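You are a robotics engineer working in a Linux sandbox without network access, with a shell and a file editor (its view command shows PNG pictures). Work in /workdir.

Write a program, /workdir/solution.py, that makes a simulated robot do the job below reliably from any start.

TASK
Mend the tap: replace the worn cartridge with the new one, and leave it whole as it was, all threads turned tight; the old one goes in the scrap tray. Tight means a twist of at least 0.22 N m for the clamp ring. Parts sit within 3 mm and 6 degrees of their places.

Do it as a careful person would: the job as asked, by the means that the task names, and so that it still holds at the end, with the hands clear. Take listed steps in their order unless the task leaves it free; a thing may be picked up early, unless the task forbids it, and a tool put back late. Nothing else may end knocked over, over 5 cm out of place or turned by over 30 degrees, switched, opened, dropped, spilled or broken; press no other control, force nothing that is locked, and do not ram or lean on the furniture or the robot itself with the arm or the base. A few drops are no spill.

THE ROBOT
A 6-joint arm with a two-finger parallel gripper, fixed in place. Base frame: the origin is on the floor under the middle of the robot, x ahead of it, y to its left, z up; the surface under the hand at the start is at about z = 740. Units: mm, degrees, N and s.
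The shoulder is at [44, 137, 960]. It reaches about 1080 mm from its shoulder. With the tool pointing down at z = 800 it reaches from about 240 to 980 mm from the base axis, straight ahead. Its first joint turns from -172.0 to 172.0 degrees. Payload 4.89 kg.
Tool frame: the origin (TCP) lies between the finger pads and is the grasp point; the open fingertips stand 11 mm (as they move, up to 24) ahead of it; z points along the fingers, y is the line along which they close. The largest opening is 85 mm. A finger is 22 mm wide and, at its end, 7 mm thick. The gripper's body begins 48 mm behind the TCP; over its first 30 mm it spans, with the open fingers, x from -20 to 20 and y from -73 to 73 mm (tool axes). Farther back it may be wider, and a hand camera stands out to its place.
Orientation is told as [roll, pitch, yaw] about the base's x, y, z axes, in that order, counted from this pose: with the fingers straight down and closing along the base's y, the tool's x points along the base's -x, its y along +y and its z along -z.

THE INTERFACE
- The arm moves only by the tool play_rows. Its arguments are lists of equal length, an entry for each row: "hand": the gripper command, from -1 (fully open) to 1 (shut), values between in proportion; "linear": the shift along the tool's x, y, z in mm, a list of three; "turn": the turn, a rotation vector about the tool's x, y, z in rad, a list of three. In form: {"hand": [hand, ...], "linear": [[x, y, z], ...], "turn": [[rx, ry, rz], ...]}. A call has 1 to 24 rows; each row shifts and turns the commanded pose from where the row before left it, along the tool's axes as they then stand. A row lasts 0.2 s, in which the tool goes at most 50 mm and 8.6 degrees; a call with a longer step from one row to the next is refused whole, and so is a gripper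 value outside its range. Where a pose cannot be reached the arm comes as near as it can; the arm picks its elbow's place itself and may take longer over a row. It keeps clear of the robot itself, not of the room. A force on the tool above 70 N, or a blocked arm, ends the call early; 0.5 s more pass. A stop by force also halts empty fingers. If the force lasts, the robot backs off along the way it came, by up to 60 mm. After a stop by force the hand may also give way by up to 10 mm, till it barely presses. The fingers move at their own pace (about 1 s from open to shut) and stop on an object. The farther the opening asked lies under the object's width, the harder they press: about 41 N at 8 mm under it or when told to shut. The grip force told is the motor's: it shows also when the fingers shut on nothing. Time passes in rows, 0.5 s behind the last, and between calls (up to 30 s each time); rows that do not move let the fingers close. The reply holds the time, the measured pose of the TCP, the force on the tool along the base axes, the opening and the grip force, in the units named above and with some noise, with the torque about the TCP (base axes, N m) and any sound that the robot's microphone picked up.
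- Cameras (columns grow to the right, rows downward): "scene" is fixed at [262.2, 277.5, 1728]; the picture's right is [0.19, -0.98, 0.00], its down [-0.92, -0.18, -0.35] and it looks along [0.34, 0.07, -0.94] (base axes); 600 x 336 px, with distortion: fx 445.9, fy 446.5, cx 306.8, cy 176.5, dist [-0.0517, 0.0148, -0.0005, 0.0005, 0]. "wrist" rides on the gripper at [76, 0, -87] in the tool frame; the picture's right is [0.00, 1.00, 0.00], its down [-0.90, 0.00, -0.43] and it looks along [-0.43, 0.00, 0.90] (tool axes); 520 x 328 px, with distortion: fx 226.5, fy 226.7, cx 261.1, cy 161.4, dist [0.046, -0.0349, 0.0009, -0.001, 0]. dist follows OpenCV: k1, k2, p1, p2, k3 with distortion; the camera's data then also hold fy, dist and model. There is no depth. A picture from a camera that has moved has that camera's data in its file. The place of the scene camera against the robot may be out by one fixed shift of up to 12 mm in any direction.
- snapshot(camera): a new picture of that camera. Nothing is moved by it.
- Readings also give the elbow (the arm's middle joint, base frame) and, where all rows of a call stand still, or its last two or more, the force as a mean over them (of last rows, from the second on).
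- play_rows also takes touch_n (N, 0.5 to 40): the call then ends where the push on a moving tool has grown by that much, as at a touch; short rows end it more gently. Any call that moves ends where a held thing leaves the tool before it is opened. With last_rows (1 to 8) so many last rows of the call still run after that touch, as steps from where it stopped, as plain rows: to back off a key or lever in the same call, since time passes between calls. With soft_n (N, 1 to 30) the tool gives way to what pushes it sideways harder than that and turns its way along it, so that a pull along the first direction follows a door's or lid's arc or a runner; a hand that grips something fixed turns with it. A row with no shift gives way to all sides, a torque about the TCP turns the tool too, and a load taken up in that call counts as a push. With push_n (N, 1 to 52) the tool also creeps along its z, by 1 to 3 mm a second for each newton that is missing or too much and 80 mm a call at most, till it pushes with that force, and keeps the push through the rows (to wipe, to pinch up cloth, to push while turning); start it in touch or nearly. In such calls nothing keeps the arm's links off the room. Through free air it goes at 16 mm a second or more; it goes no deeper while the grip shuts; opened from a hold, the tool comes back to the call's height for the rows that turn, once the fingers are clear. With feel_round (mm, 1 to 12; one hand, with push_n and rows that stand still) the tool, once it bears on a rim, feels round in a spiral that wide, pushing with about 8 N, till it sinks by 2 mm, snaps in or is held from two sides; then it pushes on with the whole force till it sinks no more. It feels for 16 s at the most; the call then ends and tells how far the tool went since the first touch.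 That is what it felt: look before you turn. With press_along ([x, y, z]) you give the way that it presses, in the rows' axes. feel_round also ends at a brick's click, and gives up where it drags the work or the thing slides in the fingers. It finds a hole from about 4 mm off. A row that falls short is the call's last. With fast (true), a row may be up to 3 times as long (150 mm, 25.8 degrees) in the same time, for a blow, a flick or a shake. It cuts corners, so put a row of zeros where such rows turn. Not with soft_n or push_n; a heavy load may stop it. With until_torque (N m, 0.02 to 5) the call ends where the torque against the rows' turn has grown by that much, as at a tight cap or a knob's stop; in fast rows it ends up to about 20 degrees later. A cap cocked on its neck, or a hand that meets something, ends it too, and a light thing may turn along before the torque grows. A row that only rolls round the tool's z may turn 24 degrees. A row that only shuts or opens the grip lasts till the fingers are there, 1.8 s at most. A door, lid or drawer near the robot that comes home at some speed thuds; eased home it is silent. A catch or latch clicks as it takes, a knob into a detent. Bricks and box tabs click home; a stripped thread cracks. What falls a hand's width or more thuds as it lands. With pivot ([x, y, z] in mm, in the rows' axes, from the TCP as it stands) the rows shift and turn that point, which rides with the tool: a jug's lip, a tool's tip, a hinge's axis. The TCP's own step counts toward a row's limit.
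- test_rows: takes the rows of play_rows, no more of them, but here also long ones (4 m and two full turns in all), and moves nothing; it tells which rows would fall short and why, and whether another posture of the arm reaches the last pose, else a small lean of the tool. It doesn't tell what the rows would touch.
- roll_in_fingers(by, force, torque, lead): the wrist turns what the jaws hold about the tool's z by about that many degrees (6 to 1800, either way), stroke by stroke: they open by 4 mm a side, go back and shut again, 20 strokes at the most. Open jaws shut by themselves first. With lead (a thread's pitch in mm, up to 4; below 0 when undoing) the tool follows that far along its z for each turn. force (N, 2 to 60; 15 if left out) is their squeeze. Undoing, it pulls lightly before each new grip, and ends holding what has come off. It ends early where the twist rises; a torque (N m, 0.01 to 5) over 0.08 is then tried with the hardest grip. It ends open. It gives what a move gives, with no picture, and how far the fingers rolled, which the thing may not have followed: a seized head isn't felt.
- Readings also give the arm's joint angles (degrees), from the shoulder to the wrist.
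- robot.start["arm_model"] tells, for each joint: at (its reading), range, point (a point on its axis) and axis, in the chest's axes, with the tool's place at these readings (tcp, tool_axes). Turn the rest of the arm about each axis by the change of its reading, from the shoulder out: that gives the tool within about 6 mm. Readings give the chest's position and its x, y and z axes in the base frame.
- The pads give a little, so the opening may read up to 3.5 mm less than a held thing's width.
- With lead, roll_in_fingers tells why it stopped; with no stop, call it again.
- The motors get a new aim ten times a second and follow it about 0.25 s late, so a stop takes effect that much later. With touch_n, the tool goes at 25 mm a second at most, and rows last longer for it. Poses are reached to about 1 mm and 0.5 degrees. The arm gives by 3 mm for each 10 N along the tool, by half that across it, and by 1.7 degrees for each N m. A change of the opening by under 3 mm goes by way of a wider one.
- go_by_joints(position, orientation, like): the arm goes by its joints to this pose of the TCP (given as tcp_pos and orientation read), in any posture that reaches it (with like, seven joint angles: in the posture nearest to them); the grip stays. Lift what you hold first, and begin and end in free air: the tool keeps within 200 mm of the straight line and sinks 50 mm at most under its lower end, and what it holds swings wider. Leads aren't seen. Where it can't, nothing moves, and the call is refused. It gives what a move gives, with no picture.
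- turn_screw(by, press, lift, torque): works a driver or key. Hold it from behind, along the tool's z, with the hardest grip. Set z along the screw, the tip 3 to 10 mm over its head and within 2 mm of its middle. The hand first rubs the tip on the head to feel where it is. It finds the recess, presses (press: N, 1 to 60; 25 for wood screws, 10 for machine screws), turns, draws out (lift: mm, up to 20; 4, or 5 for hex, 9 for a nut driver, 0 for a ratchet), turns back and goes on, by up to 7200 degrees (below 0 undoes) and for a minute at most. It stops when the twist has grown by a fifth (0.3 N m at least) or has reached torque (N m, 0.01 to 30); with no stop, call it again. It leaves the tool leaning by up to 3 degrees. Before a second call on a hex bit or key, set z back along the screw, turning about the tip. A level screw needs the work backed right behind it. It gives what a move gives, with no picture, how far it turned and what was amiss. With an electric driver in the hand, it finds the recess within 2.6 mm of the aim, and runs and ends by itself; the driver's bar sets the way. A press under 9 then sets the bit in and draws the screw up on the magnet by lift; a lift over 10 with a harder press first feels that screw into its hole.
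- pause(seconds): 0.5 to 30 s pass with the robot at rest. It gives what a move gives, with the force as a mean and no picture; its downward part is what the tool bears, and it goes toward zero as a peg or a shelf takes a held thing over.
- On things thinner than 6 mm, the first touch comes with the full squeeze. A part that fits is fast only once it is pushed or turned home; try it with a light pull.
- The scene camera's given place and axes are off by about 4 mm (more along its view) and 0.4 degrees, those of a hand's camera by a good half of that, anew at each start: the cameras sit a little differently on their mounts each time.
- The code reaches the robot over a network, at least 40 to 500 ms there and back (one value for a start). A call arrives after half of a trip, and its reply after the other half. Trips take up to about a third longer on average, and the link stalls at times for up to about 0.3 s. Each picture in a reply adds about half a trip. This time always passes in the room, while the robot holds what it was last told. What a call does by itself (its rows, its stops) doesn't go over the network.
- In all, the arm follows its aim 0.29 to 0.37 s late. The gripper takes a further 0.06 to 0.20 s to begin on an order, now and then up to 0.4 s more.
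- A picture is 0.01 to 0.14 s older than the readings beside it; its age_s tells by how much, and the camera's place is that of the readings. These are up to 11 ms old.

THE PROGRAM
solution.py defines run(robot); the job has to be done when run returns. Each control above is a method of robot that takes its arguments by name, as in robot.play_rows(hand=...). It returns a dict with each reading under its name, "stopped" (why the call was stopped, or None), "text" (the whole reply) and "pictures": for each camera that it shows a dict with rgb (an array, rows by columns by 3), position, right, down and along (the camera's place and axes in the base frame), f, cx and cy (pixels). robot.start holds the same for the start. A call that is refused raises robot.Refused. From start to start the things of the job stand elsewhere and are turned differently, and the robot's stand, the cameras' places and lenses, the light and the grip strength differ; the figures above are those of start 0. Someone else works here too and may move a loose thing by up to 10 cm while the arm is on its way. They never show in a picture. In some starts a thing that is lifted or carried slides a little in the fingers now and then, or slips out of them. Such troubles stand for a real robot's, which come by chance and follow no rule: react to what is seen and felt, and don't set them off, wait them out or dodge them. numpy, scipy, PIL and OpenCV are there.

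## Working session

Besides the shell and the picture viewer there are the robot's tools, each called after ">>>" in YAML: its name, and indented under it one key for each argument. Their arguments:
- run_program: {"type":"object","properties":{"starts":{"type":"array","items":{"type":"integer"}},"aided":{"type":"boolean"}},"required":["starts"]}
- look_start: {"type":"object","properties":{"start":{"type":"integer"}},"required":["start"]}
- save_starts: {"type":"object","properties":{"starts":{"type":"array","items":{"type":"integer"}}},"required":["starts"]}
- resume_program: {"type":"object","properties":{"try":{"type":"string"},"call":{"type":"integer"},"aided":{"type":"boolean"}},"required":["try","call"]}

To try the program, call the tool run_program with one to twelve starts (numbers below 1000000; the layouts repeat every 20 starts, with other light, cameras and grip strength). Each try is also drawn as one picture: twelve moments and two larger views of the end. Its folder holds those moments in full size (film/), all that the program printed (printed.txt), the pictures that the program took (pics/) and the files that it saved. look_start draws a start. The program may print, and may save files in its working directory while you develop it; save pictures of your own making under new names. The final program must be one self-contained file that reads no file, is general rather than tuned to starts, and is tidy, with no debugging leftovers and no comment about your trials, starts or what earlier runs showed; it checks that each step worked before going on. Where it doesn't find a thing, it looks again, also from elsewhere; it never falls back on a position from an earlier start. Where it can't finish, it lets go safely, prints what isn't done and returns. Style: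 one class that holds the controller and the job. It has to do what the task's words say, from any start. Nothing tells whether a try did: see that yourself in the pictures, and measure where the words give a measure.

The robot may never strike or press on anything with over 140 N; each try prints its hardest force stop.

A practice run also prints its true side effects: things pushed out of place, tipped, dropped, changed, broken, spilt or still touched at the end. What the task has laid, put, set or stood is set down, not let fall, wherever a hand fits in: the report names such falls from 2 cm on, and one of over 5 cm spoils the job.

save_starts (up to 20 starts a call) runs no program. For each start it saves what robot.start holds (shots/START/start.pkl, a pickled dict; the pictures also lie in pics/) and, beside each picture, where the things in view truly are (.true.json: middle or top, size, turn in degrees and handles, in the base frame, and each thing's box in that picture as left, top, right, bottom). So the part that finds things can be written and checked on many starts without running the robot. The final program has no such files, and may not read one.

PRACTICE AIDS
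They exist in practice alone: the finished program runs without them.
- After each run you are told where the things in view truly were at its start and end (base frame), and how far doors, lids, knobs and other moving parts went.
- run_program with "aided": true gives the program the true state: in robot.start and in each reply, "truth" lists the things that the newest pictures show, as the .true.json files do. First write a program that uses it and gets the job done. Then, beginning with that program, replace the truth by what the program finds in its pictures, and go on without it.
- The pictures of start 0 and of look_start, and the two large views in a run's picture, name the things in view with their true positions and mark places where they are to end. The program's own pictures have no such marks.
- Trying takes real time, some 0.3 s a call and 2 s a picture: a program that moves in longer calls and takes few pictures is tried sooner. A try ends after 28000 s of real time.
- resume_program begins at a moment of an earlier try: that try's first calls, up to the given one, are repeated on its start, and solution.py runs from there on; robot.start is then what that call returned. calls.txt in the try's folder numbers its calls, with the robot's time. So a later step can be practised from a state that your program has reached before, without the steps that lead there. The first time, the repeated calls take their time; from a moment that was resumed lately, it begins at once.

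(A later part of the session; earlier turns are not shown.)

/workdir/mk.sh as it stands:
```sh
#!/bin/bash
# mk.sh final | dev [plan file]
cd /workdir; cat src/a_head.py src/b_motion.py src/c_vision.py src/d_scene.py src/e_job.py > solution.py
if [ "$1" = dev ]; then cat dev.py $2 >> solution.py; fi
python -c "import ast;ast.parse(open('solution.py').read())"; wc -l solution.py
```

```bash
cd /workdir; cat src/c_vision*
```

```text
    # ------------------------------------------------------------------ shapes

    @staticmethod
    def sample_shape(thing):
        """Points along a thing's edges, with their directions, and on its faces, with normals."""
        edges, faces = [], []
        for bore, radius, foot, top, colour in thing.tubes:
            def circle(r, gap):
                angle = np.linspace(0, 2 * np.pi, max(6, int(2 * np.pi * r / gap)), endpoint=False)
                return np.c_[np.cos(angle), np.sin(angle), 0 * angle]
            for r, side in [(radius, 1)] + [(bore, -1)] * (bore > 0):
                for z in (foot, top):
                    joined = any(t[2 if z == top else 3] == z and t[0] - 2 < r < t[1] + 2
                                 and abs(r - t[side > 0]) < 2 for t in thing.tubes)
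                    if colour and not joined:
                        edges += [(r * u + [0, 0, z], np.cross([0, 0, 1], u))
                                  for u in circle(r, .6 * r ** .5)]
                for z in np.linspace(foot, top, int((top - foot) / 8) + 3)[1:-1]:
                    faces += [(r * u + [0, 0, z], side * u, colour) for u in circle(r, 8)]
            for r in np.linspace(bore, radius, int((radius - bore) / 6) + 3)[1:-1]:
                for z, side in ((foot, -1), (top, 1)):
                    faces += [(r * u + [0, 0, z], (0, 0, side), colour) for u in circle(r, 7)]
        for x0, x1, half0, half1, foot, top, colour in thing.slabs:
            gap = max(3, half0 / 8)
            corners = np.array([[x0, -half0], [x1, -half1], [x1, half1], [x0, half0]], float)
            for start, end in zip(corners, np.roll(corners, -1, 0)):
                length = np.linalg.norm(end - start)
                along = np.r_[(end - start) / length, 0]
                for x, y in np.linspace(start, end, int(length / gap) + 2)[1:-1]:
                    edges += [((x, y, z), along) for z in (foot, top) if colour]
                    faces.append(((x, y, (foot + top) / 2), np.cross(along, [0, 0, 1]), colour))
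            for x in np.arange(x0 + gap, x1, 2 * gap):
                half = np.interp(x, [x0, x1], [half0, half1]) - gap
                for y in np.linspace(-half, half, int(half / gap) + 1):
                    faces += [((x, y, foot), (0, 0, -1), colour), ((x, y, top), (0, 0, 1), colour)]
        if thing.mark:
            faces += [((x + dx, y, thing.mark), (0, 0, 1), colour)
                      for x, y, colour in MARK for dx in (-3, 0, 3)]
        edge, along = (np.array(column, float) for column in zip(*edges))
        face, normal, colour = (np.array(column) for column in zip(*faces))
        return Record(edge=edge, along=along, face=face, normal=normal, colour=colour.astype(str))

    @staticmethod
    def unhidden(thing, points, eye):
        """Which of a thing's points its own body leaves in sight of the eye (in its frame)."""
        rays = (eye - points) / np.linalg.norm(eye - points, axis=1)[:, None]
        x, y, z = np.moveaxis(points + np.r_[.8:50:1.3, 50:140:4][:, None, None] * rays, -1, 0)
        r = np.hypot(x, y)
        inside = np.zeros(x.shape, bool)
        for bore, radius, foot, top, _ in thing.tubes:
            inside |= (r >= bore) & (r < radius - .2) & (z > foot - .01) & (z < top + .01)
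        for x0, x1, half0, half1, foot, top, _ in thing.slabs:
            inside |= ((x > x0) & (x < x1) & (z > foot) & (z < top)
                       & (abs(y) < np.interp(x, [x0, x1], [half0, half1]) - .2))
        return ~inside.any(0)

    @staticmethod
    def finger_reach(opening):
        """How far the fingertips stand ahead of the TCP."""
        return np.sqrt(57.2 ** 2 - (opening / 2 - 6) ** 2) - 33.1

    def hand_boxes(self, opening):
        """The gripper as boxes in the tool frame: six for the fingers, then body, camera, wrist."""
        half, tip = opening / 2, self.finger_reach(opening)
        finger = [((-11, half, tip - 38), (11, half + 7.5, tip)),
                  ((-14, half, tip - 52), (14, half + 24, tip - 26)),
                  ((-20, half, -78), (20, half + 31, tip - 48))]
        other = [((x0, -y1, z0), (x1, -y0, z1)) for (x0, y0, z0), (x1, y1, z1) in finger]
        return np.array(finger + other + [((-38, -42, -160), (38, 42, -72)),
                                          ((38, -46, -120), (100, 46, -70)),
                                          ((-58, -58, -300), (58, 58, -160))])

    # ---------------------------------------------------------------- pictures

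    def look(self, camera='wrist'):
        picture = self.robot.snapshot(camera=camera)['pictures'][camera]
        return self.digest(picture, self.tool() if camera == 'wrist' else None)

    @staticmethod
    def camera_pose(picture):
        axes = np.transpose([picture['right'], picture['down'], picture['along']])
        matrix = pose(picture['position'])
        matrix[:3, :3] = Rotation.from_matrix(axes).as_matrix()
        return matrix

    def digest(self, picture, tool=None):
        """A view: the picture's edges, its colours against the table's wood, and its camera."""
        light = np.log(picture['rgb'].astype(np.float32) + 6)
        red, green, blue = cv2.split(light)
        woody = (abs(blue - red + .6) < .35) & (abs(green - red + .22) < .2) & (red > 3.9)
        if woody.mean() > .03:
            light -= np.median(light[woody], axis=0)
        smooth = cv2.GaussianBlur(light, (0, 0), .7)
        red, green, blue = cv2.split(smooth)
        cool, pale = blue - red, green - red
        around = cv2.medianBlur(np.uint8(ramp(smooth, -2, 2) * 255), 61) / 255 * 4 - 2
        colours = {
            'blue': ramp(cool, .6, .95),
            'red': ramp(-pale, .15, .4),
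            'brass': ramp(-cool, .2, .55) * ramp(pale, -.4, -.25),
            'grey': ramp(cool, .14, .3) * ramp(-cool, -1.1, -.8),
            'dark': ramp(-green, .15, .6) * ramp(cool, .05, .25) * ramp(-cool, -1.1, -.8),
            'odd': ramp(np.linalg.norm(smooth - around, axis=2), .12, .4),
            'wood': ramp(-abs(cool), -.26, -.16) * ramp(-abs(pale), -.16, -.1) * ramp(green, -.9, -.6),
        }
        dx, dy = (cv2.Sobel(smooth, cv2.CV_32F, *order) / 8 for order in ((1, 0), (0, 1)))
        edges = np.dstack([(dx * dx - dy * dy).sum(2), (2 * dx * dy).sum(2)])
        edges /= np.linalg.norm(edges, axis=2, keepdims=True) + .006
        view = Record(rgb=picture['rgb'].astype(np.float32), smooth=smooth, edges=edges, tool=tool,
                      colours={key: np.float32(value) for key, value in colours.items()},
                      focal=np.array([picture['f'], picture.get('fy', picture['f'])]),
                      middle=np.array([picture['cx'], picture['cy']]) - .5,
                      dist=np.array(picture.get('dist', np.zeros(5)), float),
                      camera=self.camera_pose(picture) if tool is None else tool @ self.mount)
        view.depth = self.screening(view)
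        return view

    def screening(self, view):
        """For each pixel, the depth beyond which the fingers or the tap's body hide things."""
        rows, columns = view.rgb.shape[:2]
        pixels = lattice(np.arange(rows), np.arange(columns))[:, ::-1]
        flat = cv2.undistortPoints(((pixels - view.middle) / view.focal)[:, None], np.eye(3), view.dist)
        rays = np.c_[flat[:, 0], np.ones(len(flat))]
        screens = []
        if view.tool is not None:
            screens.append((view.tool, self.hand_boxes(self.last['opening'])[:6]))
        if self.tap is not None:
            screens.append((self.tap, np.array([((-22, -22, 0), (22, 22, 88)), ((-29, -29, 24), (29, 29, 72)),
                                                ((-108, -13, 52), (-30, 13, 86))])))
        depth = np.full(len(rays), 9e3)
        for frame, boxes in screens:
            local = np.linalg.inv(frame) @ view.camera
            slowness = 1 / (local[:3, :3] @ rays.T + 1e-12)
            for box in boxes:
                near, far = (box - local[:3, 3])[:, :, None] * slowness
                enter, leave = np.minimum(near, far).max(0), np.maximum(near, far).min(0)
                depth = np.where((enter < leave) & (enter > 0), np.minimum(depth, enter), depth)
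        return np.float32(depth.reshape(rows, columns))

    @staticmethod
    def project(view, points, placed=np.eye(4), kind=np.float32):
        """Pixel columns, rows and depths of points given in the frame (or frames) placed."""
        local = apply((np.linalg.inv(view.camera) @ placed).astype(kind), np.asarray(points, kind))
        depth = np.maximum(local[..., 2], 1)
        x, y = np.clip(local[..., 0] / depth, -1.6, 1.6), np.clip(local[..., 1] / depth, -1.6, 1.6)
        k1, k2, p1, p2, k3 = view.dist.tolist()
        (fx, fy), (cx, cy) = view.focal.tolist(), view.middle.tolist()
        rr = x * x + y * y
        bulge = 1 + rr * (k1 + rr * (k2 + rr * k3)) + 2 * (p1 * y + p2 * x)
        return fx * (x * bulge + p2 * rr) + cx, fy * (y * bulge + p1 * rr) + cy, depth

    @staticmethod
    def pick_pixels(image, column, row):
        return cv2.remap(image, np.float32(column), np.float32(row), cv2.INTER_LINEAR)

    @staticmethod
    def keep_news(view, earlier):
        """Blank out of a view all that an earlier one from the same place showed too."""
        block = np.ones((5, 5))
        change = np.maximum(view.smooth - cv2.dilate(earlier.smooth, block),
                            cv2.erode(earlier.smooth, block) - view.smooth).max(2)
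        news = cv2.dilate(np.float32(cv2.blur(change.clip(0, .3), (3, 3)) > .12), np.ones((11, 11)))
        view.edges *= news[..., None]
        view.colours = {key: shade * news for key, shade in view.colours.items()}

    def overhead(self, view, colour, middle, reach, height):
        """A colour's map over a level square, its cells' places, and which of them are in sight."""
        span = np.arange(-reach, reach + 1, CELL)
        cells = (lattice(span, span, [0]) + [middle[0], middle[1], height]).reshape(len(span), -1, 3)
        column, row, depth = self.project(view, cells)
        seen = self.pick_pixels(cv2.erode(view.depth, np.ones((7, 7))), column, row) > depth
        return self.pick_pixels(view.colours[colour], column, row) * seen, cells, seen

    # ------------------------------------------------------ shapes in pictures

    def expect(self, view, name, placed):
        """What a thing should show in a view: its edges' directions and its coloured points."""
        thing, shape = THINGS[name], self.shapes[name]
        eye = (np.linalg.inv(placed) @ view.camera)[:3, 3]
        edge, along = [shape.edge], [shape.along]
        for _, radius, foot, top, colour in thing.tubes:
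            if colour and np.hypot(*eye[:2]) > radius:
                swing = np.arccos(radius / np.hypot(*eye[:2]))
                angle, z = lattice(np.arctan2(eye[1], eye[0]) + [swing, -swing],
                                   np.arange(foot + 1.5, top, 3)).T
                edge.append(np.c_[radius * np.cos(angle), radius * np.sin(angle), z])
                along.append(np.tile([0, 0, 1], (len(z), 1)))
        edge, along = np.vstack(edge), np.vstack(along)
        shown = self.unhidden(thing, edge, eye)
        edge, along = edge[shown], along[shown]
        here, there = (self.project(view, points, placed) for points in (edge, edge + along))
        run = (there[0] - here[0]) + 1j * (there[1] - here[1])
        across = -run ** 2 / (abs(run) * abs(run).mean() + 1e-9)
        rays = (shape.face - eye) / np.linalg.norm(shape.face - eye, axis=1)[:, None]
        facing = -(rays * shape.normal).sum(1)
        mirrored = (rays + 2 * facing[:, None] * shape.normal) @ placed[2, :3]
        # Chrome is grey only where it mirrors what is above; elsewhere it shows the wood.
        shown = (facing > .3) & (shape.colour != 'None') & ((shape.colour != 'grey') | (mirrored > .2))
        shown[shown] = self.unhidden(thing, shape.face[shown], eye)
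        patches = {}
        for colour in set(shape.colour[shown]):
            points = shape.face[shown & (shape.colour == colour)]
            patches[colour] = points[::len(points) // 50 + 1]
        return Record(edge=edge, across=np.c_[across.real, across.imag], patches=patches)

    def likeness(self, view, expected, poses):
        """How well each pose agrees with the view, from about 0 to 1."""
        def mean(image, points, weigh):
            column, row, depth = self.project(view, points, poses)
            seen = self.pick_pixels(view.depth, column, row) > depth - 2
            total = (weigh(self.pick_pixels(image, column, row)) * seen).sum(1)
            return total / np.maximum(seen.sum(1), .6 * len(points))
        edges = mean(view.edges, expected.edge, lambda found: (found * expected.across).sum(-1))
        colours = [mean(view.colours[colour], points, lambda found: found)
                   for colour, points in expected.patches.items()]
        weights = [min(len(points), 12) for points in expected.patches.values()]
        return .7 * edges + .3 * (np.average(colours, axis=0, weights=weights) if colours else 0)

    def refine(self, views, name, placed, spread, frame=np.eye(4), draws=200):
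        """The best pose nearby, and its likeness. spread: x, y, z and turns, in frame's axes."""
        pivot = frame.copy()
        pivot[:3, 3] = apply(placed, [[0, 0, getattr(THINGS[name], 'grip', 0) / 2]])[0]
        inner = np.linalg.inv(pivot) @ placed
        random = np.random.default_rng(0)
        best, scatter = np.zeros(6), np.diag(np.float64(spread))
        for _ in range(8):
            steps = best + np.vstack([np.zeros(6), random.normal(size=(draws, len(scatter))) @ scatter])
            poses = pivot @ nudges(steps) @ inner
            scores = np.mean([self.likeness(view, self.expect(view, name, poses[0]), poses)
                              for view in views], axis=0)
            elite = np.argsort(-scores)[:14]
            best, scatter = steps[elite[0]], (steps[elite] - steps[elite[0]]) / 3.7
            draws = 200
        return Record(pose=poses[elite[0]], score=float(scores[elite[0]]))

    def stances(self, name):
        """The ways in which a thing can rest on a level surface, as poses about its middle."""
        thing = THINGS[name]
        turns = np.arange(0, 360, 12)
        if name in ('tap', 'tray'):
            return {'upright': [pose(yaw=yaw) for yaw in turns[:30 if name == 'tap' else 15]]}
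        height, radius = thing.tubes[-1][3], thing.tubes[0][1]
        over = pose((0, 0, height), roll=180)
        if name == 'lever':
            sides = [pose((0, 0, radius), pitch=-9) @ pose(roll=roll) @ pose((0, 0, -height / 2))
                     for roll in (90, -90)]
            return {'upright': [pose(yaw=yaw) for yaw in turns],
                    'over': [pose(yaw=yaw) @ over for yaw in turns],
                    'lying': [pose(yaw=yaw) @ side for yaw in turns for side in sides]}
        lying = [pose((0, 0, radius), yaw, 90) @ pose((0, 0, -height / 2)) for yaw in turns]
        return {'upright': [pose()], 'lying': lying, **({'over': [over]} if height < 40 else {})}

    def search(self, view, name, middle, reach, stances=None):
        """Fits of a thing resting within reach of a point: one for each stance, the best first."""
        step = 2.2 * np.linalg.norm(view.camera[:3, 3] - middle) / view.focal[0]
        span = np.arange(-(reach // step), reach // step + 1) * step
        steps = lattice(span, span, [0], [0], [0], [0])
        if name not in ('tap', 'tray'):
            steps[:, 2] = np.minimum(self.ground(middle + steps[:, :3]), self.table + 20) - middle[2]
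        shifts = nudges(steps)
        fits = []
        for stance, starts in (stances or self.stances(name)).items():
            rough = []
            for start in starts:
                placed = pose(middle) @ start
                scores = self.likeness(view, self.expect(view, name, placed), shifts @ placed)
                rough.append((scores.max(), shifts[scores.argmax()] @ placed))
            spread = [step, step, 0, 0, 0, 5 * (name in ('lever', 'tray', 'tap') or stance == 'lying')]
            fits.append(max((self.refine([view], name, placed, spread)
                             for _, placed in sorted(rough, key=lambda item: -item[0])[:3]),
                            key=lambda fit: fit.score))
            fits[-1].stance = stance
        return sorted(fits, key=lambda fit: -fit.score)

    def blobs(self, view, name, middle, reach, count):
        """Places, the likeliest first, where the table shows a patch of a thing's size and colour."""
        size, height = {'tap': (110, 17), 'tray': (90, 15)}.get(name, (30, 22))
        shade, cells, _ = self.overhead(view, THINGS[name].colour, middle, reach, self.table + height)
        rating = cv2.blur(shade, (size // CELL,) * 2) - cv2.blur(shade, (2 * size // CELL + 5,) * 2)
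        rating[self.ground(cells) > self.table + 20] = 0
        cells[..., 2] = self.table
        places = []
        while len(places) < count and rating.max() > .1:
            places.append(cells.reshape(-1, 3)[rating.argmax()])
            rating[np.linalg.norm((cells - places[-1])[..., :2], axis=2) < size + 5] = 0
        return places
```

```bash
cd /workdir; cat src/d_scene*
```

```text
    # --------------------------------------------------------------- the place

    def find_tap(self):
        """Find the tap in the scene picture or else by looking round, and confirm it from above."""
        yaw = self.aim[3]
        round_trip = [550 * np.array([np.cos(a), np.sin(a)]) for a in np.radians([30, -20, -70, 80])]
        for place in [None] + round_trip:
            views = [self.look('scene')]
            if place is not None:
                views.append(self.view_from(place, HIGH, np.degrees(np.arctan2(place[1], place[0]))))
            leads = [self.search(view, 'tap', blob, 45)[0] for view in views
                     for blob in self.blobs(view, 'tap', (200, 0), 1000, 5)
                     if 300 < np.linalg.norm(blob[:2]) < 1000]
            for lead in sorted(leads, key=lambda fit: -fit.score)[:2]:
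                view = self.view_from(lead.pose[:3, 3], HIGH, heading(lead.pose))
                fit = self.search(view, 'tap', lead.pose[:3, 3], 45)[0]
                if fit.score > THINGS['tap'].sure and self.mark_pixels(view, fit.pose) is not None:
                    self.tap = fit.pose
                    return
        raise RuntimeError('the tap was not found')

    def mark_pixels(self, view, tap):
        """The middles of the red and the blue mark on the lever, or None if they don't show."""
        red, green, blue = cv2.split(view.rgb)
        rows, columns = np.indices(red.shape)
        u, v, depth = self.project(view, [(x, y, THINGS['tap'].mark) for x, y, _ in MARK], tap)
        near = np.hypot(columns - u.mean(), rows - v.mean()) < 14 * view.focal[0] / depth[0]
        pixels = []
        for colour, shade in (('red', red - np.maximum(green, blue) - abs(green - blue) / 2),
                              ('blue', blue - red)):
            if (view.colours[colour] * near).max() < .15:
                return None
            weight = np.clip(shade * near / (shade * near).max() - .3, 0, .4)
            pixels.append(ndimage.center_of_mass(weight)[::-1])
        return np.array(pixels) if np.dot(pixels[0] - np.array(pixels[1]), [u[0] - u[1], v[0] - v[1]]) > 0 else None

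    def plate_pixels(self, view, tap, reach):
        """Points of the plate's top edge, the pixels where they show, and the normals there."""
        sides = np.repeat([[1, 0, 0], [-1, 0, 0], [0, 1, 0], [0, -1, 0]], 25, axis=0)
        along = np.cross([0, 0, 1], sides)
        points = (sides + along * np.tile(np.linspace(-.9, .9, 25), 4)[:, None] + [0, 0, 1]) * PLATE
        here, there = (np.transpose(self.project(view, p, tap)[:2]) for p in (points, points + along))
        normals = (there - here)[:, ::-1] * [-1, 1] / np.linalg.norm(there - here, axis=1)[:, None]
        offsets = np.arange(-reach - 3, reach + 3.1, .25)
        strip = self.pick_pixels(view.rgb, *np.moveaxis(here[:, None] + offsets[:, None] * normals[:, None], -1, 0))
        warmth = 1.5 * strip[..., 0] - strip[..., 2]
        rise = (np.roll(warmth, -3, 1) - np.roll(warmth, 3, 1)) * (abs(offsets) <= reach)
        peak = np.clip(rise.argmax(1), 10, len(offsets) - 11)
        inner, outer = (strip[np.arange(len(peak)), peak + shift] for shift in (-10, 10))
        weight = np.maximum(rise - rise.max(1)[:, None] / 2, 0) * (abs(offsets - offsets[peak, None]) < 2)
        eye = (np.linalg.inv(tap) @ view.camera)[:3, 3]
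        darker = np.log((outer + 6) / (inner + 6))
        good = ((((eye - points) * sides).sum(1) < 0) & (outer[:, 0] > 1.25 * outer[:, 2]) & (inner[:, 0] > 0)
                & (darker[:, 0] > .4) & (darker[:, 0] > darker[:, 2] + .2) & (weight.sum(1) > 0))
        shift = (weight[good] @ offsets) / weight[good].sum(1)
        return points[good], here[good] + shift[:, None] * normals[good], normals[good]

    def calibrate(self, views):
        """Fit the tap's pose and the hand camera's mount to the plate's edges and the lever's mark."""
        mount, tap = self.mount, self.tap
        mark = [(x, y, THINGS['tap'].mark) for x, y, _ in MARK]

        def adopt(change):
            self.mount = mount @ nudges(change[None, :6])[0]
            self.tap = tap @ pose(change[6:9], change[9])
            for view in views:
                view.camera = view.tool @ self.mount

        def misfit(change, sightings):
            adopt(change)
            terms = [change * [.03, .03, .03, .3, .3, .3, 0, 0, .5, 0]]
            for view, (points, pixels, normals), spots in sightings:
                shown = np.transpose(self.project(view, [*points, *mark], self.tap, float)[:2])
                terms.append(((shown[:-2] - pixels) * normals).sum(1))
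                if spots is not None:
                    terms.append(2 * (shown[-2:] - spots).ravel())
            return np.concatenate(terms)

        change = np.zeros(10)
        for reach in (9, 4, 2):
            sightings = [(view, self.plate_pixels(view, self.tap, reach), self.mark_pixels(view, self.tap))
                         for view in views]
            fit = optimize.least_squares(misfit, change, args=(sightings,), loss='soft_l1', f_scale=.3)
            change = fit.x
            adopt(change)
        if len(fit.fun) < 100 or np.median(abs(fit.fun)) > .4:
            self.mount, self.tap = mount, None
            raise RuntimeError('the tap could not be measured')
        self.table = self.tap[2, 3]

    def measure_tap(self):
        """Find the tap and measure it, and the hand's camera with it, from several sides."""
        self.find_tap()
        sight = (self.mount @ [0, 0, 197, 1])[:3]
        views = []
        for yaw, pitch in ((0, 0), (-80, 0), (-80, 20), (0, -20), (80, 0)):
            tool = self.tap @ pose((0, 0, 90), yaw, pitch) @ FLIP @ pose(-sight)
            if self.reachable(tool):
                self.move(tool)
                views.append(self.look())
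        self.calibrate(views)

    def look_round(self):
        """Pictures of the table from high up, from one place after another."""
        places = [(0, 0, 0), (-20, -220, 0), (-250, -130, 0), (-250, 130, 0), (-20, 220, 0)]
        return [self.view_from(place, HIGH, heading(self.tap)) for place in apply(self.tap, places)]

    def survey(self):
        """Map the bare table and the big things on it, and find the tray and the new cartridge."""
        views = self.first_views = self.look_round()
        wood = np.any([self.overhead(view, 'wood', self.tap[:2, 3], MAP, self.table)[0] > .5
                       for view in views], axis=0)
        self.bare = CELL * ndimage.distance_transform_edt(~ndimage.binary_opening(~wood))
        span = np.arange(-MAP, MAP + 1, CELL)
        cells = (lattice(span, span) + self.tap[:2, 3])
        # The tap and the tray are big too, but their shapes are known.
        known = np.linalg.norm(cells - self.tap[:2, 3], axis=1).reshape(wood.shape) < 105
        for view in views:
            red = self.overhead(view, 'red', self.tap[:2, 3], MAP, self.table)[0] > .5
            known |= ndimage.binary_dilation(ndimage.binary_opening(red, iterations=3), iterations=2) & ~wood
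        core = CELL * ndimage.distance_transform_edt(~wood & ~known) > 28
        big = CELL * ndimage.distance_transform_edt(~core) <= 28
        self.relief = np.minimum(2 * CELL * ndimage.distance_transform_edt(big), 280)
        for name in ('tray', 'new'):
            fits = self.sightings(views, name)
            if fits:
                self.places[name] = fits[0]
            else:
                self.locate(name)

    def map_at(self, image, places):
        cell = np.round((places[..., :2] - self.tap[:2, 3] + MAP) / CELL).astype(int)
        return image[tuple(np.moveaxis(np.clip(cell, 0, len(image) - 1), -1, 0))]

    def inside(self, placed, places, half_sides):
        """Which places lie over a rectangle about a pose."""
        return (abs(((places - placed[:3, 3]) @ placed[:3, :3])[..., :2]) < half_sides).all(-1)

    def ground(self, places):
        """The height of what a thing would rest on at these places."""
        height = np.zeros(places.shape[:-1])
        if self.relief is not None:
            height = np.maximum(self.map_at(self.relief, places) - 16, 0)
            height = np.where(self.inside(self.tap, places, PLATE[:2]), 18, height)
        if 'tray' in self.places:
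            height = np.where(self.inside(self.places['tray'].pose, places, (62, 47)), 4, height)
        return self.table + height

    def obstacles(self, loose, without):
        """Points on the surfaces of the things that are in the way."""
        rows, columns = np.nonzero((self.relief > 0) & (np.indices(self.relief.shape).sum(0) % 2 == 0))
        clouds = [np.c_[rows * CELL - MAP, columns * CELL - MAP, self.relief[rows, columns]] + self.tap[:3, 3]]
        if loose:
            tap = self.shapes['tap']
            clouds.append(apply(self.tap, np.vstack([tap.face[tap.face[:, 2] < 115], tap.edge[tap.edge[:, 2] < 115]])))
            for name, found in self.places.items():
                shape = self.shapes[name]
                if name != without:
                    clouds.append(apply(found.pose, shape.edge if name == 'tray' else shape.face))
        return spatial.cKDTree(np.vstack(clouds))

    def hand_points(self, opening):
        """Points on the surfaces of the gripper and of the part in it, in the tool frame."""
        clouds = []
        for low, high in self.hand_boxes(opening):
            gap = 8 if high[2] > -30 else 16
            points = lattice(*(np.linspace(a, b, int((b - a) / gap) + 2) for a, b in zip(low, high)))
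            clouds.append(points[((points == low) | (points == high)).any(1)])
        if self.held:
            clouds.append(apply(self.in_hand, self.shapes[self.held].face[::3]))
        return np.vstack(clouds)

    def clearance(self, tools, opening, loose=True, without=None):
        return self.clearances([tools], opening, loose, without)[0]

    def clearances(self, ways, opening, loose=True, without=None):
        """For each list of tool poses, how near the hand comes to an obstacle (40 at the most)."""
        tree, points = self.obstacles(loose, without), self.hand_points(opening)
        return np.array([min(tree.query(apply(np.array(tools), points), distance_upper_bound=40)[0].min(), 40)
                         for tools in ways])

    def choose(self, ways, opening, enough, without=None):
        """Of lists of tool poses, given the best first, the index of a reachable one with room enough."""
        room = np.minimum(self.clearances(ways, opening, without=without), enough)
        order = [index for index in np.argsort(-np.round(room / 2), kind='stable')
                 if abs(self.as_aim(ways[index][0])[3] - easy_yaw(ways[index][0][:3, 3])) < 158]
        for index in order[:30]:
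            first = ways[index][0]
            if self.reachable(raised(first, max(self.table + CLEAR - first[2, 3], 0)), *ways[index][:4]):
                return index
        raise RuntimeError('no way within reach was found')

    def spots(self, margin):
        """Places where the table is bare this far round, as a new picture shows too; the nearest first."""
        view = self.look()
        column, row, _ = self.project(view, self.shapes[self.held].edge, view.tool @ self.in_hand)
        cv2.fillConvexPoly(view.depth, cv2.convexHull(np.int32(np.c_[column, row])), 0)
        wood, _, seen = self.overhead(view, 'wood', self.tap[:2, 3], MAP, self.table)
        bare = CELL * ndimage.distance_transform_edt(~ndimage.binary_opening(seen & (wood < .3), iterations=2))
        span = np.arange(-340, 341, 20)
        places = apply(self.tap, lattice(span, span, [0]))
        distance = np.linalg.norm(places[:, :2], axis=1)
        free = (self.map_at(np.minimum(bare, self.bare), places) > margin) & (abs(distance - 630) < 230)
        for name, found in self.places.items():
            points = apply(found.pose, self.shapes[name].edge[::4])
            free &= spatial.distance.cdist(places[:, :2], points[:, :2]).min(1) > margin
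        cost = np.linalg.norm(places[:, :2] - self.aim[:2], axis=1) + .3 * abs(distance - 600)
        return places[free][np.argsort(cost[free])][:40]

    # ------------------------------------------------------------ loose things

    def sightings(self, views, name):
        """Fits of a thing at the places where these views show its colour, the best first."""
        fits = [self.search(view, name, blob, 55 if name == 'lever' else 30)[0]
                for view in views for blob in self.blobs(view, name, self.tap[:3, 3], MAP, 6)
                if not self.accounted(blob, name)]
        distinct = []
        for fit in sorted(fits, key=lambda fit: -fit.score):
            if fit.score > .35 and all(np.linalg.norm(fit.pose[:2, 3] - other.pose[:2, 3]) > 30
                                       for other in distinct):
                distinct.append(fit)
        return distinct

    def accounted(self, place, name):
        """Whether another part is known to stand at this place."""
        return any(np.linalg.norm((apply(found.pose, self.shapes[other].face) - place)[:, :2], axis=1).min() < 8
                   for other, found in self.places.items() if other not in (name, 'tray'))

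    def seat(self, name):
        return raised(self.tap, THINGS[name].seat)

    def doubt(self, views, name, placed):
        """What to take off a lever's likeness if its mark shows and shouldn't, or the other way round."""
        if name != 'lever':
            return 0
        shows, facing = False, []
        for view in views:
            column, row, _ = self.project(view, lattice(*[np.arange(-21, 22, 2)] * 2, [24])[None], placed)
            shows |= min(self.pick_pixels(view.colours[colour], column, row).max()
                         for colour in ('red', 'blue')) > .2
            eye = view.camera[:3, 3] - placed[:3, 3]
            facing.append(eye @ placed[:3, 2] / np.linalg.norm(eye))
        return .15 * (max(facing) < 0 if shows else max(facing) > .6)

    def on_tap(self, name, askew=False):
        """Look at the tap from above. Gives the best fit of a part in its seat, or else askew over it."""
        view = self.view_from(self.tap[:3, 3], CLEAR, heading(self.tap))
        seat, turn = self.seat(name), name == 'lever'
        fits = [self.refine([view], name, seat, [0, 0, 2, 0, 0, 3 * turn], frame=self.tap)]
        if askew:
            fits += [self.refine([view], name, raised(seat, height) @ pose(yaw=yaw),
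                                 [3, 3, 5, 8, 8, 12 * turn], frame=self.tap, draws=600)
                     for height in (3, 15, 30) for yaw in SWINGS[:12 if turn else 1]]
        for index, fit in enumerate(fits):
            off = apply(np.linalg.inv(seat) @ fit.pose, [[0, 0, THINGS[name].grip]])[0]
            possible = np.hypot(*off[:2]) < 16 and fit.pose[2, 3] > seat[2, 3] - 6
            fit.score = possible * (fit.score - self.doubt([view], name, fit.pose) - .06 * (index > 0))
            fit.stance = 'fitted'
        return max(fits, key=lambda fit: fit.score)

    def confirm(self, name, last):
        """The fit of a thing that still stands upright at its last place, or None."""
        place = np.r_[last.pose[:2, 3], self.table]
        view = self.view_from(place, CLEAR, heading(last.pose if name == 'lever' else self.tap))
        fit = self.search(view, name, place, 20, {'upright': [pose(yaw=heading(last.pose))]})[0]
        stayed = np.linalg.norm(fit.pose[:2, 3] - place[:2]) < 12
        return fit if stayed and fit.score - self.doubt([view], name, fit.pose) > THINGS[name].sure else None

    def inspect(self, name, lead):
        """Look at a lead from two sides. Gives the thing's fit, however it lies or leans, or None."""
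        place = np.r_[lead.pose[:2, 3], self.table]
        views = [self.view_from(place, CLEAR, heading(self.tap))]
        fits = self.search(views[0], name, place, 40)
        if fits[0].score < .4:
            return None
        aside = 110 if self.aim[3] < easy_yaw(place) else -110
        views.append(self.view_from(fits[0].pose[:3, 3], CLEAR, self.aim[3] + aside))
        fits += self.search(views[1], name, place, 40)
        rated = []
        for fit in fits:
            for spread, handicap in (([2, 2, 0, 0, 0, 3], 0), ([2, 2, 3, 6, 6, 4], .06)):
                better = self.refine(views, name, fit.pose, spread, draws=600)
                rated.append(Record(pose=better.pose, stance=fit.stance,
                                    score=better.score - handicap - self.doubt(views, name, better.pose)))
        fit = max(rated, key=lambda fit: fit.score)
        return fit if fit.score > THINGS[name].sure - .12 else None

    def leads(self, name, last):
        """Where a loose thing may be: at its last place, or wherever a look round shows its like."""
        if last and last.stance != 'upright':
            yield last
        views = self.look_round()
        if name not in ('tray', 'new'):
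            for view, earlier in zip(views, self.first_views):
                self.keep_news(view, earlier)
        yield from self.sightings(views, name)[:4]
        yield from self.sightings([self.look('scene')], name)[:2]

    def locate(self, name):
        """Where a thing is now, on the tap or off it."""
        if name in self.fitted:
            return Record(pose=self.seat(name), stance='fitted')
        last, perched, fit = self.places.pop(name, None), None, None
        if last and last.stance == 'upright':
            fit = self.confirm(name, last)
        if not last and name != 'tray':
            perched = self.on_tap(name, askew=True)
            if perched.score > THINGS[name].sure:
                return perched
        fit = fit or next(filter(None, (self.inspect(name, lead) for lead in self.leads(name, last))), None)
        if fit:
            self.places[name] = fit
            return fit
        if perched and perched.score > THINGS[name].sure - .18:
            return perched
        raise RuntimeError(f'the {THINGS[name].title} was not found')
```

```bash
cd /workdir; cat src/e_job*; cat dev.py; cat p1.py; cat ed.py; cat lg.sh; cat pv.py
```

```text
    # ---------------------------------------------------------------- handling

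    def grasp(self, name, placed, tool, width):
        """Come down on a part with open fingers, grip it gently, and check it by its width."""
        title = THINGS[name].title
        if self.move(tool, step=5, touch_n=7):
            raise RuntimeError(f'the fingers met something on their way to the {title}')
        self.fingers(width - 4)
        if self.last['finger_force'] < 3 or self.last['opening'] > width + 4:
            raise RuntimeError(f'the {title} is not between the fingers')
        self.held, self.in_hand, self.snapped = name, np.linalg.inv(tool) @ placed, False
        self.places.pop(name, None)

    def grips(self, name, fit):
        """Ways to grip a loose part, the best first. tilt: the hand's pitch and roll to put it down."""
        thing, axis = THINGS[name], fit.pose[:3, 2]
        across = thing.tubes[0][1] * 2
        any_yaw = heading(self.tap) + SWINGS
        if name == 'lever':
            any_yaw = heading(fit.pose) + np.array([0, 25, -25, 180, 155, -155])
        if fit.stance == 'upright':
            place = fit.pose[:3, 3] + [0, 0, thing.grip]
            return [Record(tool=pose(place, yaw) @ FLIP, width=thing.width, tilt=(0, 0)) for yaw in any_yaw]
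        footward = np.degrees(np.arctan2(-axis[1], -axis[0]))
        height = min(thing.tubes[-1][3], 40) / 2
        if fit.stance == 'over':
            height -= 5
            turning = [heading(fit.pose) + 180] if name == 'lever' else any_yaw
            options = ([(yaw, -30, across, (60, 0)) for yaw in turning]
                       + [(yaw, 0, across, (0, 0)) for yaw in any_yaw])
        elif name == 'lever':
            options = [(footward + side * 90, pitch, 26, (pitch, side * 48))
                       for pitch in (0, 20, -20) for side in (1, -1)]
        else:
            height += 5
            options = [(footward, -30, across, (60, 0))] + [
                (footward + turn, pitch, across, (pitch, 0)) for pitch in (0, 30) for turn in (0, 180)]
        place = apply(fit.pose, [[0, 0, height]])[0]
        return [Record(tool=pose(place, yaw, pitch) @ FLIP @ pose((0, 0, -10)), width=width, tilt=tilt)
                for yaw, pitch, width, tilt in options]

    def pick(self, name, fit):
        """Pick up a loose part, after a last look from close by. Gives the grip that was used."""
        grips = self.grips(name, fit)
        ways = [[raised(grip.tool, height) for height in (90, 45, 20, 0)] for grip in grips]
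        grip = grips[self.choose(ways, grips[0].width + 16, 12, without=name)]
        self.asked = grip.width + 16
        self.travel(raised(grip.tool, 45))
        close = self.refine([self.look()], name, fit.pose, [1.5, 1.5, 0, 0, 0, 0])
        shift = pose(close.pose[:3, 3] - fit.pose[:3, 3])
        if close.score < fit.score - .2 or np.linalg.norm(shift[:3, 3]) > 5:
            raise RuntimeError(f'the {THINGS[name].title} is not where it was seen')
        tool = shift @ grip.tool
        upright = fit.stance == 'upright' and name != 'lever'
        self.grasp(name, tool @ FLIP @ pose((0, 0, -THINGS[name].grip)) if upright else close.pose,
                   tool, grip.width)
        self.move(raised(tool, 25), step=12)
        return grip

    def set_down(self, tilt=(0, 0), places=None):
        """Put the held part down, on bare table if no places are given, with the hand at this tilt."""
        name, lean = self.held, self.aim[4:].copy()
        self.rise(CLEAR)
        points = apply(pose((0, 0, 0), 0, *tilt) @ FLIP @ self.in_hand, self.shapes[name].edge)
        hanging = name == 'lever' and points[:, 2].min() < -70
        steep = abs(np.array(tilt)).max() > 40
        if places is None:
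            places = self.spots(90 if hanging else 75 if steep or name == 'lever' else 60)
        ways = []
        for place in places:
            if steep:
                yaws = easy_yaw(place) + np.array([85, -65, 60, -45]) - 90 * np.sign(tilt[1])
            else:
                yaws = heading(self.tap) + SWINGS[:7] + heading(self.in_hand @ FLIP) * (name == 'lever')
            for yaw in yaws:
                tool = pose(place - [0, 0, points[:, 2].min()], yaw, *tilt) @ FLIP
                hover = pose(np.r_[place[:2], self.table + CLEAR], yaw, *lean) @ FLIP
                # A lever that hangs handle down is laid flat by leading its hub round the handle's tip.
                arc = [pose(pose(yaw=yaw)[:3, :3] @ [110 * np.sin(a), 0, 88 * (np.cos(a) - 1)]) @ tool
                       for a in np.radians(np.arange(8, 81, 8)) if hanging]
                wrist = (tool @ [0, 0, -280, 1])[:2]
                if not steep or np.linalg.norm(wrist - self.tap[:2, 3]) > 280:
                    ways.append([hover, raised(tool, 45), tool, *arc])
        hover, above, tool, *arc = ways[self.choose(ways[:150], self.last['opening'] + 16, 24)]
        self.travel(hover)
        self.move(above)
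        if not self.move(raised(tool, -30), step=4, touch_n=4) or self.aim[2] > tool[2, 3] + 35:
            raise RuntimeError(f'the {THINGS[name].title} did not come to rest where it should')
        if arc:
            drop = self.aim[2] - tool[2, 3]
            self.play([self.as_aim(raised(step, drop)) for step in arc], touch_n=14)
        placed = self.tool() @ self.in_hand
        self.let_go()
        stance = 'upright' if placed[2, 2] > .9 else 'other'
        self.places[name] = Record(pose=placed, stance=stance)

    def pull_off(self, name, fit):
        """Grip a part on the tap, unscrew it if it is the ring, and lift it off."""
        thing = THINGS[name]
        yaw = {'ring': easy_yaw(self.tap[:3, 3]) - STROKE / 2, 'lever': heading(fit.pose)}
        placed = pose(np.r_[self.tap[:2, 3], max(fit.pose[2, 3], self.seat(name)[2, 3])],
                      yaw.get(name, heading(self.tap)))
        tool = raised(placed, thing.grip) @ FLIP
        self.asked = thing.width + 20
        self.travel(raised(tool, 50))
        self.grasp(name, placed, tool, thing.width)
        self.fitted.discard(name)
        self.fingers(0)
        if name == 'ring':
            self.unscrew()
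        else:
            self.move(raised(tool, 6), step=3)
        self.fingers(thing.width - 4)
        self.move(raised(self.aimed(), 30), step=10)

    def fetch(self, name):
        """Get a part into the fingers, upright. One that lies otherwise is turned up step by step."""
        for _ in range(8):
            fit = self.locate(name)
            if fit.stance == 'fitted':
                self.pull_off(name, fit)
                self.set_down()
                continue
            tilt = self.pick(name, fit).tilt
            if fit.stance == 'upright' and fit.pose[2, 2] > .9999 and abs(heading(self.in_hand @ FLIP)) < 40:
                return
            self.set_down(tilt)
        raise RuntimeError(f'the {THINGS[name].title} could not be stood up')

    def check_hold(self):
        """Make sure that the held part hasn't slid in the fingers; allow for a slight turn of the lever."""
        view, name = self.look(), self.held
        placed = view.tool @ self.in_hand
        fit = self.refine([view], name, placed, [3, .3, 4, 1, 4, 4 * (name == 'lever')],
                          frame=view.tool @ FLIP, draws=600)
        turned = placed @ pose(yaw=wrap(heading(fit.pose) - heading(placed)) * (name == 'lever'))
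        # One picture tells little of depth, so the shift is judged in pixels.
        shown = [self.project(view, [[0, 0, THINGS[name].grip - 8]], each)[:2] for each in (fit.pose, turned)]
        if fit.score < THINGS[name].sure or np.hypot(*np.subtract(*shown)) > 7 or fit.pose[2, 2] < .985:
            raise RuntimeError(f'the {THINGS[name].title} has slid in the fingers')
        self.in_hand = np.linalg.inv(view.tool) @ turned

    def insert(self, name):
        """Lower the held part into its seat, feeling for the way in, and push it home."""
        seat = self.seat(name)
        if name == 'ring':
            seat = pose(seat[:3, 3] + [0, 0, PITCH * THREAD / 360], easy_yaw(seat[:3, 3]) + STROKE / 2)
        goal = seat @ np.linalg.inv(self.in_hand)
        self.travel(raised(goal, self.table + CLEAR - goal[2, 3]))
        self.check_hold()
        goal = seat @ np.linalg.inv(self.in_hand)
        self.move(raised(goal, 38))
        self.move(raised(goal, -3), step=3, touch_n=5)
        self.fingers(0)

        def gap():
            return self.last['tcp_pos'][2] - goal[2, 3]

        self.press(8)
        if gap() > 2.2:
            self.press(12, rows=3, feel_round=5)
        if gap() < 7 and name != 'ring':
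            self.press(18)
        loose = name in ('dome', 'lever') and not self.snapped
        if gap() < 7 and loose:
            self.press(26)
        if gap() > (1.2 if loose and not self.snapped else 2.5):
            raise RuntimeError(f'the {THINGS[name].title} stands {gap():.0f} mm over its seat')

    # ---------------------------------------------------------- the clamp ring

    def regrip(self, yaw):
        """Let go of the ring, turn the wrist to this yaw, and grip the ring hard again."""
        ring = THINGS['ring']
        self.fingers(ring.width + 11)
        if abs(yaw - self.aim[3]) > 5:
            self.twist(yaw - self.aim[3], 23)
        height = ring.grip + PITCH * np.clip(THREAD - self.threaded, 0, THREAD) / 360
        self.move(pose(self.seat('ring')[:3, 3] + [0, 0, height], yaw) @ FLIP)
        self.fingers(0)
        if abs(self.last['opening'] - ring.width) > 5:
            raise RuntimeError('the clamp ring is not between the fingers')

    def turn_ring(self, angle, step, **options):
        """Turn the ring, clockwise below 0, and keep count. Tells whether a twist ended the turn."""
        start = self.aim[3]
        stopped = self.twist(angle, step, PITCH, **options)
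        self.threaded += start - self.aim[3]
        return stopped

    def unscrew(self):
        """Undo the ring stroke by stroke till a light pull lifts it."""
        self.held, start = None, self.aim[3]
        for _ in range(8):
            self.turn_ring(STROKE, 20)
            if self.threaded < -60:
                rest = self.aimed()
                self.move(raised(rest, 6), step=3)
                self.play([self.aim] * 3)
                if self.last['wrist_force'][2] > -3.5:
                    self.held, self.threaded = 'ring', 0
                    return
                self.move(rest, step=3)
            self.regrip(start)
        raise RuntimeError('the clamp ring does not come off')

    def screw_on(self):
        """Run the ring down, slowly near the end, draw it tight, and try it with a fresh grip."""
        self.held, start = None, self.aim[3]
        self.move(raised(self.aimed(), .8))
        while self.threaded < THREAD + 2 * STROKE:
            room = STROKE - (start - self.aim[3])
            if room < 30:
                self.regrip(start)
                room = STROKE
            step = 12.5 if self.threaded + room < THREAD - 120 else 2.5
            if self.turn_ring(-min(room, 24 * step), step, until_torque=TIGHT):
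                self.regrip(min(self.aim[3] + 45, start))
                self.turn_ring(-8, 1, until_torque=SNUG)
                self.regrip(self.aim[3])
                if self.turn_ring(-14, 1, until_torque=TIGHT):
                    if self.threaded < THREAD - 150:
                        raise RuntimeError('the clamp ring binds before it is down')
                    return
        raise RuntimeError('the clamp ring does not draw tight')

    # ----------------------------------------------------------------- the job

    def take_off(self, name):
        """Take a part off the tap and put it aside; if it has fallen, find where it is."""
        fit = self.locate(name)
        if fit.stance == 'fitted':
            self.pull_off(name, fit)
            self.set_down()
            if self.locate(name).stance == 'fitted':
                raise RuntimeError(f'the {THINGS[name].title} is still on the tap')

    def scrap(self):
        fit = self.locate('worn')
        if fit.stance == 'fitted':
            self.pull_off('worn', fit)
        else:
            self.pick('worn', fit)
        tilt = tuple(self.aim[4:].round())
        tray = self.locate('tray').pose
        self.set_down(tilt, apply(tray, [(x, 0, 3) for x in (0, 15, -15)]))

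    def put_on(self, name):
        """Fetch a part, fit it, and see that it sits as it should."""
        self.fetch(name)
        self.insert(name)
        if name == 'ring':
            self.screw_on()
        self.let_go()
        fit = self.on_tap(name)
        if fit.score < THINGS[name].sure - .08 or fit.pose[2, 3] > self.seat(name)[2, 3] + 4.5:
            raise RuntimeError(f'the {THINGS[name].title} does not sit in its place')
        if name == 'lever' and abs(wrap(heading(fit.pose) - heading(self.tap))) > 3.5:
            raise RuntimeError('the lever is not in line with the spout')
        self.fitted.add(name)

    def back_off(self):
        """After a step went wrong: put down what is held, open the fingers and rise."""
        def lower():
            self.move(raised(self.aimed(), self.table - self.aim[2]), step=4, touch_n=5)

        for action in (lambda: self.set_down(tuple(self.aim[4:].round())), lower):
            with suppress(RuntimeError, self.robot.Refused):
                if self.held:
                    action()
        for action in (self.let_go, lambda: self.rise(CLEAR)):
            with suppress(RuntimeError, self.robot.Refused):
                action()

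    def mend(self):
        steps = [('find and measure the tap', self.measure_tap), ('look over the table', self.survey)]
        steps += [(f'take off the {THINGS[name].title}', partial(self.take_off, name))
                  for name in ('lever', 'dome', 'ring')]
        steps += [('put the worn cartridge in the scrap tray', self.scrap)]
        steps += [(f'fit the {THINGS[name].title}', partial(self.put_on, name))
                  for name in ('new', 'ring', 'dome', 'lever')]
        failures = 0
        while steps and failures < TRIES:
            try:
                steps[0][1]()
                print(f'Done: {steps.pop(0)[0]}.')
                failures = 0
            except (RuntimeError, self.robot.Refused) as trouble:
                print(f'Trying to {steps[0][0]}: {trouble}.')
                failures += 1
                self.back_off()
        with suppress(RuntimeError, self.robot.Refused):
            self.rise(HIGH)
        print('Not done: ' + '; '.join(title for title, _ in steps) + '.' if steps else 'The tap is mended.')


def run(robot):
    TapMender(robot).mend()


# ======================================================================= development harness
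import pickle, time, traceback, builtins
np.set_printoptions(suppress=True, linewidth=250, precision=1)
def log(*a):
    with open('log.txt', 'a') as f: builtins.print(*a, file=f)
def print(*a):
    log('>>>>', *a)
    if not str(a[0]).startswith('Done'): builtins.print(*a)
class Proxy:
    def __init__(s, r): s.r = r; s.start = r.start; s.Refused = r.Refused; s.n = 0; s.m = None; s.drop = None; s.calls = 0
    def test_rows(s, **k):
        s.calls += 1; o = s.r.test_rows(**k)
        if 'fall short' in o['text']: log('      test: short', o['text'][:140].replace('\n', ' '))
        return o
    def play_rows(s, **k):
        s.calls += 1
        if s.drop and s.m.held == s.drop[0] and s.drop[1](s.m) and len(k['hand']) > 3:
            log('      INJECTED DROP', s.m.held); s.drop = s.drop[2] if len(s.drop) > 2 else None
            j = len(k['hand']) // 3; k['hand'] = k['hand'][:j] + [1 - min(s.m.last['opening'] + 14, 85) / 42.5] * (len(k['hand']) - j)
        o = s.r.play_rows(**k)
        ex = [l for l in o['text'].split('\n') if not l.startswith(('t:', 'tcp_pos', 'orientation', 'wrist_force', 'torque:', 'opening', 'finger_force', 'joint', 'elbow', 'chest', 'mean force'))]
        ex = [e.replace('the force on the tool changed by as much as was asked', 'TOUCH').split('; the commanded')[0][:200] for e in ex]
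        p = np.array(o['tcp_pos']); m = s.m
        if m.tap is not None: p = (np.linalg.inv(m.tap) @ np.r_[p, 1])[:3]
        log('      #%d' % s.calls, len(k['hand']), {a: b for a, b in k.items() if a not in ('hand', 'linear', 'turn')} or '', 't', o['t'], p, o['orientation'], 'F', o['wrist_force'], 'Tz', o['torque'][2], 'w', o['opening'], o['finger_force'], ex or '')
        return o
    def snapshot(s, camera):
        s.calls += 1; o = s.r.snapshot(camera=camera); s.n += 1; m = s.m
        pickle.dump(dict(pic=o['pictures'][camera], p=m.tool()[:3, 3], R=m.tool()[:3, :3], truth=o.get('truth'), opening=m.last['opening'], held=m.held, in_hand=m.in_hand), open('x_%03d.pkl' % s.n, 'wb'))
        log('      #%d picture' % s.calls, s.n, camera, [(t['name'][:6], (np.linalg.inv(m.tap) @ np.r_[t['centre'], 1])[:3].round(1).tolist(), t['yaw'], t['tilt']) for t in o.get('truth') or [] if m.tap is not None and 'tilt' in t and 'centre' in t and any(w in t['name'] for w in ('lever', 'dome', 'ring', 'cartr'))] or '')
        return o
class Dev(TapMender):
    def show(s, f):
        if f is None: return 'None'
        r = np.linalg.inv(s.tap) @ f.pose if s.tap is not None else f.pose
        return '%s %.2f %s yaw %.1f tilt %.0f' % (getattr(f, 'stance', ''), getattr(f, 'score', 0), r[:3, 3], heading(r), np.degrees(np.arccos(np.clip(r[2, 2], -1, 1))))
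    def locate(s, name):
        log('  locate', name); f = super().locate(name); log('  located', name, s.show(f)); return f
    def inspect(s, name, lead):
        log('   inspect', name, s.show(lead)); f = super().inspect(name, lead); log('   ->', s.show(f)); return f
    def confirm(s, name, lead):
        f = super().confirm(name, lead); log('   confirm', name, s.show(f)); return f
    def doubt(s, *a):
        d = super().doubt(*a)
        if d: log('     doubt')
        return d
    def on_tap(s, name, **k):
        f = super().on_tap(name, **k); log('   on_tap', name, s.show(f)); return f
    def search(s, *a, **k):
        s.deep = getattr(s, 'deep', 0) + 1; f = super().search(*a, **k); s.deep -= 1
        log('     search', a[1], ' | '.join(s.show(x) for x in f)); return f
    def refine(s, views, name, placed, *a, **k):
        f = super().refine(views, name, placed, *a, **k)
        if not getattr(s, 'deep', 0):
            px = np.hypot(*np.subtract(*[s.project(views[0], [[0, 0, getattr(THINGS[name], 'grip', 8) - 8]], e)[:2] for e in (f.pose, placed)])).mean()
            log('     refine', name, len(views), s.show(f), 'px %.1f' % px)
        return f
    def choose(s, ways, opening, enough, without=None):
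        i = super().choose(ways, opening, enough, without); log('    choose', i, 'of', len(ways), 'room %.0f' % s.clearance(ways[i], opening, without=without)); return i
    def survey(s):
        super().survey(); pickle.dump((s.mount, s.tap), open('cal2.pkl', 'wb')); pickle.dump((s.bare, s.relief, {k: vars(v) for k, v in s.places.items()}), open('map.pkl', 'wb'))
        log('  tap', s.tap[:3, 3], heading(s.tap), {k: s.show(v) for k, v in s.places.items()})
    def back_off(s):
        log(traceback.format_exc()[-700:]); super().back_off()
    def screw_on(s):
        try: super().screw_on()
        finally: log('  threaded', s.threaded)
def run(robot):
    p = Proxy(robot); m = p.m = Dev(p)
    if 'plan' in globals(): plan(p, m)
    t0 = time.process_time()
    try: m.mend()
    finally: log('end t', m.last['t'], 'cpu %.0f' % (time.process_time() - t0), 'calls', p.calls, 'pictures', p.n)
def plan(p, m):
    """Drop parts on purpose, to try the recovery."""
    rng = np.random.default_rng(int(p.start['pictures']['scene']['f'] * 1000) + SEED)
    def off(m): return m.aim[2] > m.table + 170
    def chain(names):
        if names: return (names[0], off, chain(names[1:]))
    names = [n for n in ('lever', 'dome', 'ring', 'worn', 'new') if rng.random() < .5] or ['lever']
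    log('PLAN', names); p.drop = chain(names)
SEED = 0
def sub(f,a,b):
    f='src/'+{'a':'a_head','b':'b_motion','c':'c_vision','d':'d_scene','e':'e_job'}[f]+'.py'
    s=open(f).read(); assert s.count(a)==1,(f,s.count(a),a); open(f,'w').write(s.replace(a,b))
def between(f,a,b,new):
    f='src/'+{'a':'a_head','b':'b_motion','c':'c_vision','d':'d_scene','e':'e_job'}[f]+'.py'
    s=open(f).read(); assert s.count(a)==1,(f,a); i=s.index(a); j=s.index(b,i) if b else len(s); open(f,'w').write(s[:i]+new+s[j:])
#!/bin/bash
# lg.sh log from to : compact view
sed -n "/$2/,/$3/p" $1/log.txt | grep -vE '^ +(File|raise|self\.|steps|return|\^|~|if |for |view|fit|tilt|f =|v,|log|try|hover|i =)|^Traceback|^$' | grep -E "${4:-.}" | sed -E "s/\('(new ca|worn c|clamp |dome c|tap le)'/(\1/g" | cut -c1-${5:-170}
import sys,pickle,cv2,numpy as np
# pv.py cols run:n,n,n ...
L=[]
for a in sys.argv[2:]:
    r,ns=a.split(':')
    for n in ns.split(','):
        d=pickle.load(open(f'runs/{r}/x_{int(n):03d}.pkl','rb')); im=d['pic']['rgb'][:328,:520,::-1]; g=np.log(.45)/np.log(np.median(im)/255); im=(255*(im/255)**min(g,1)).astype(np.uint8)[:,50:470].copy()
        cv2.putText(im,f'{r[4:]} {n}',(3,14),0,.5,(0,255,255),1); L.append(im)
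c=int(sys.argv[1])
while len(L)%c: L.append(L[0]*0)
cv2.imwrite('v/a.png',np.vstack([np.hstack(L[i:i+c]) for i in range(0,len(L),c)]))
```

```bash
cd /workdir; ./mk.sh dev
```

```text
1226 solution.py
```

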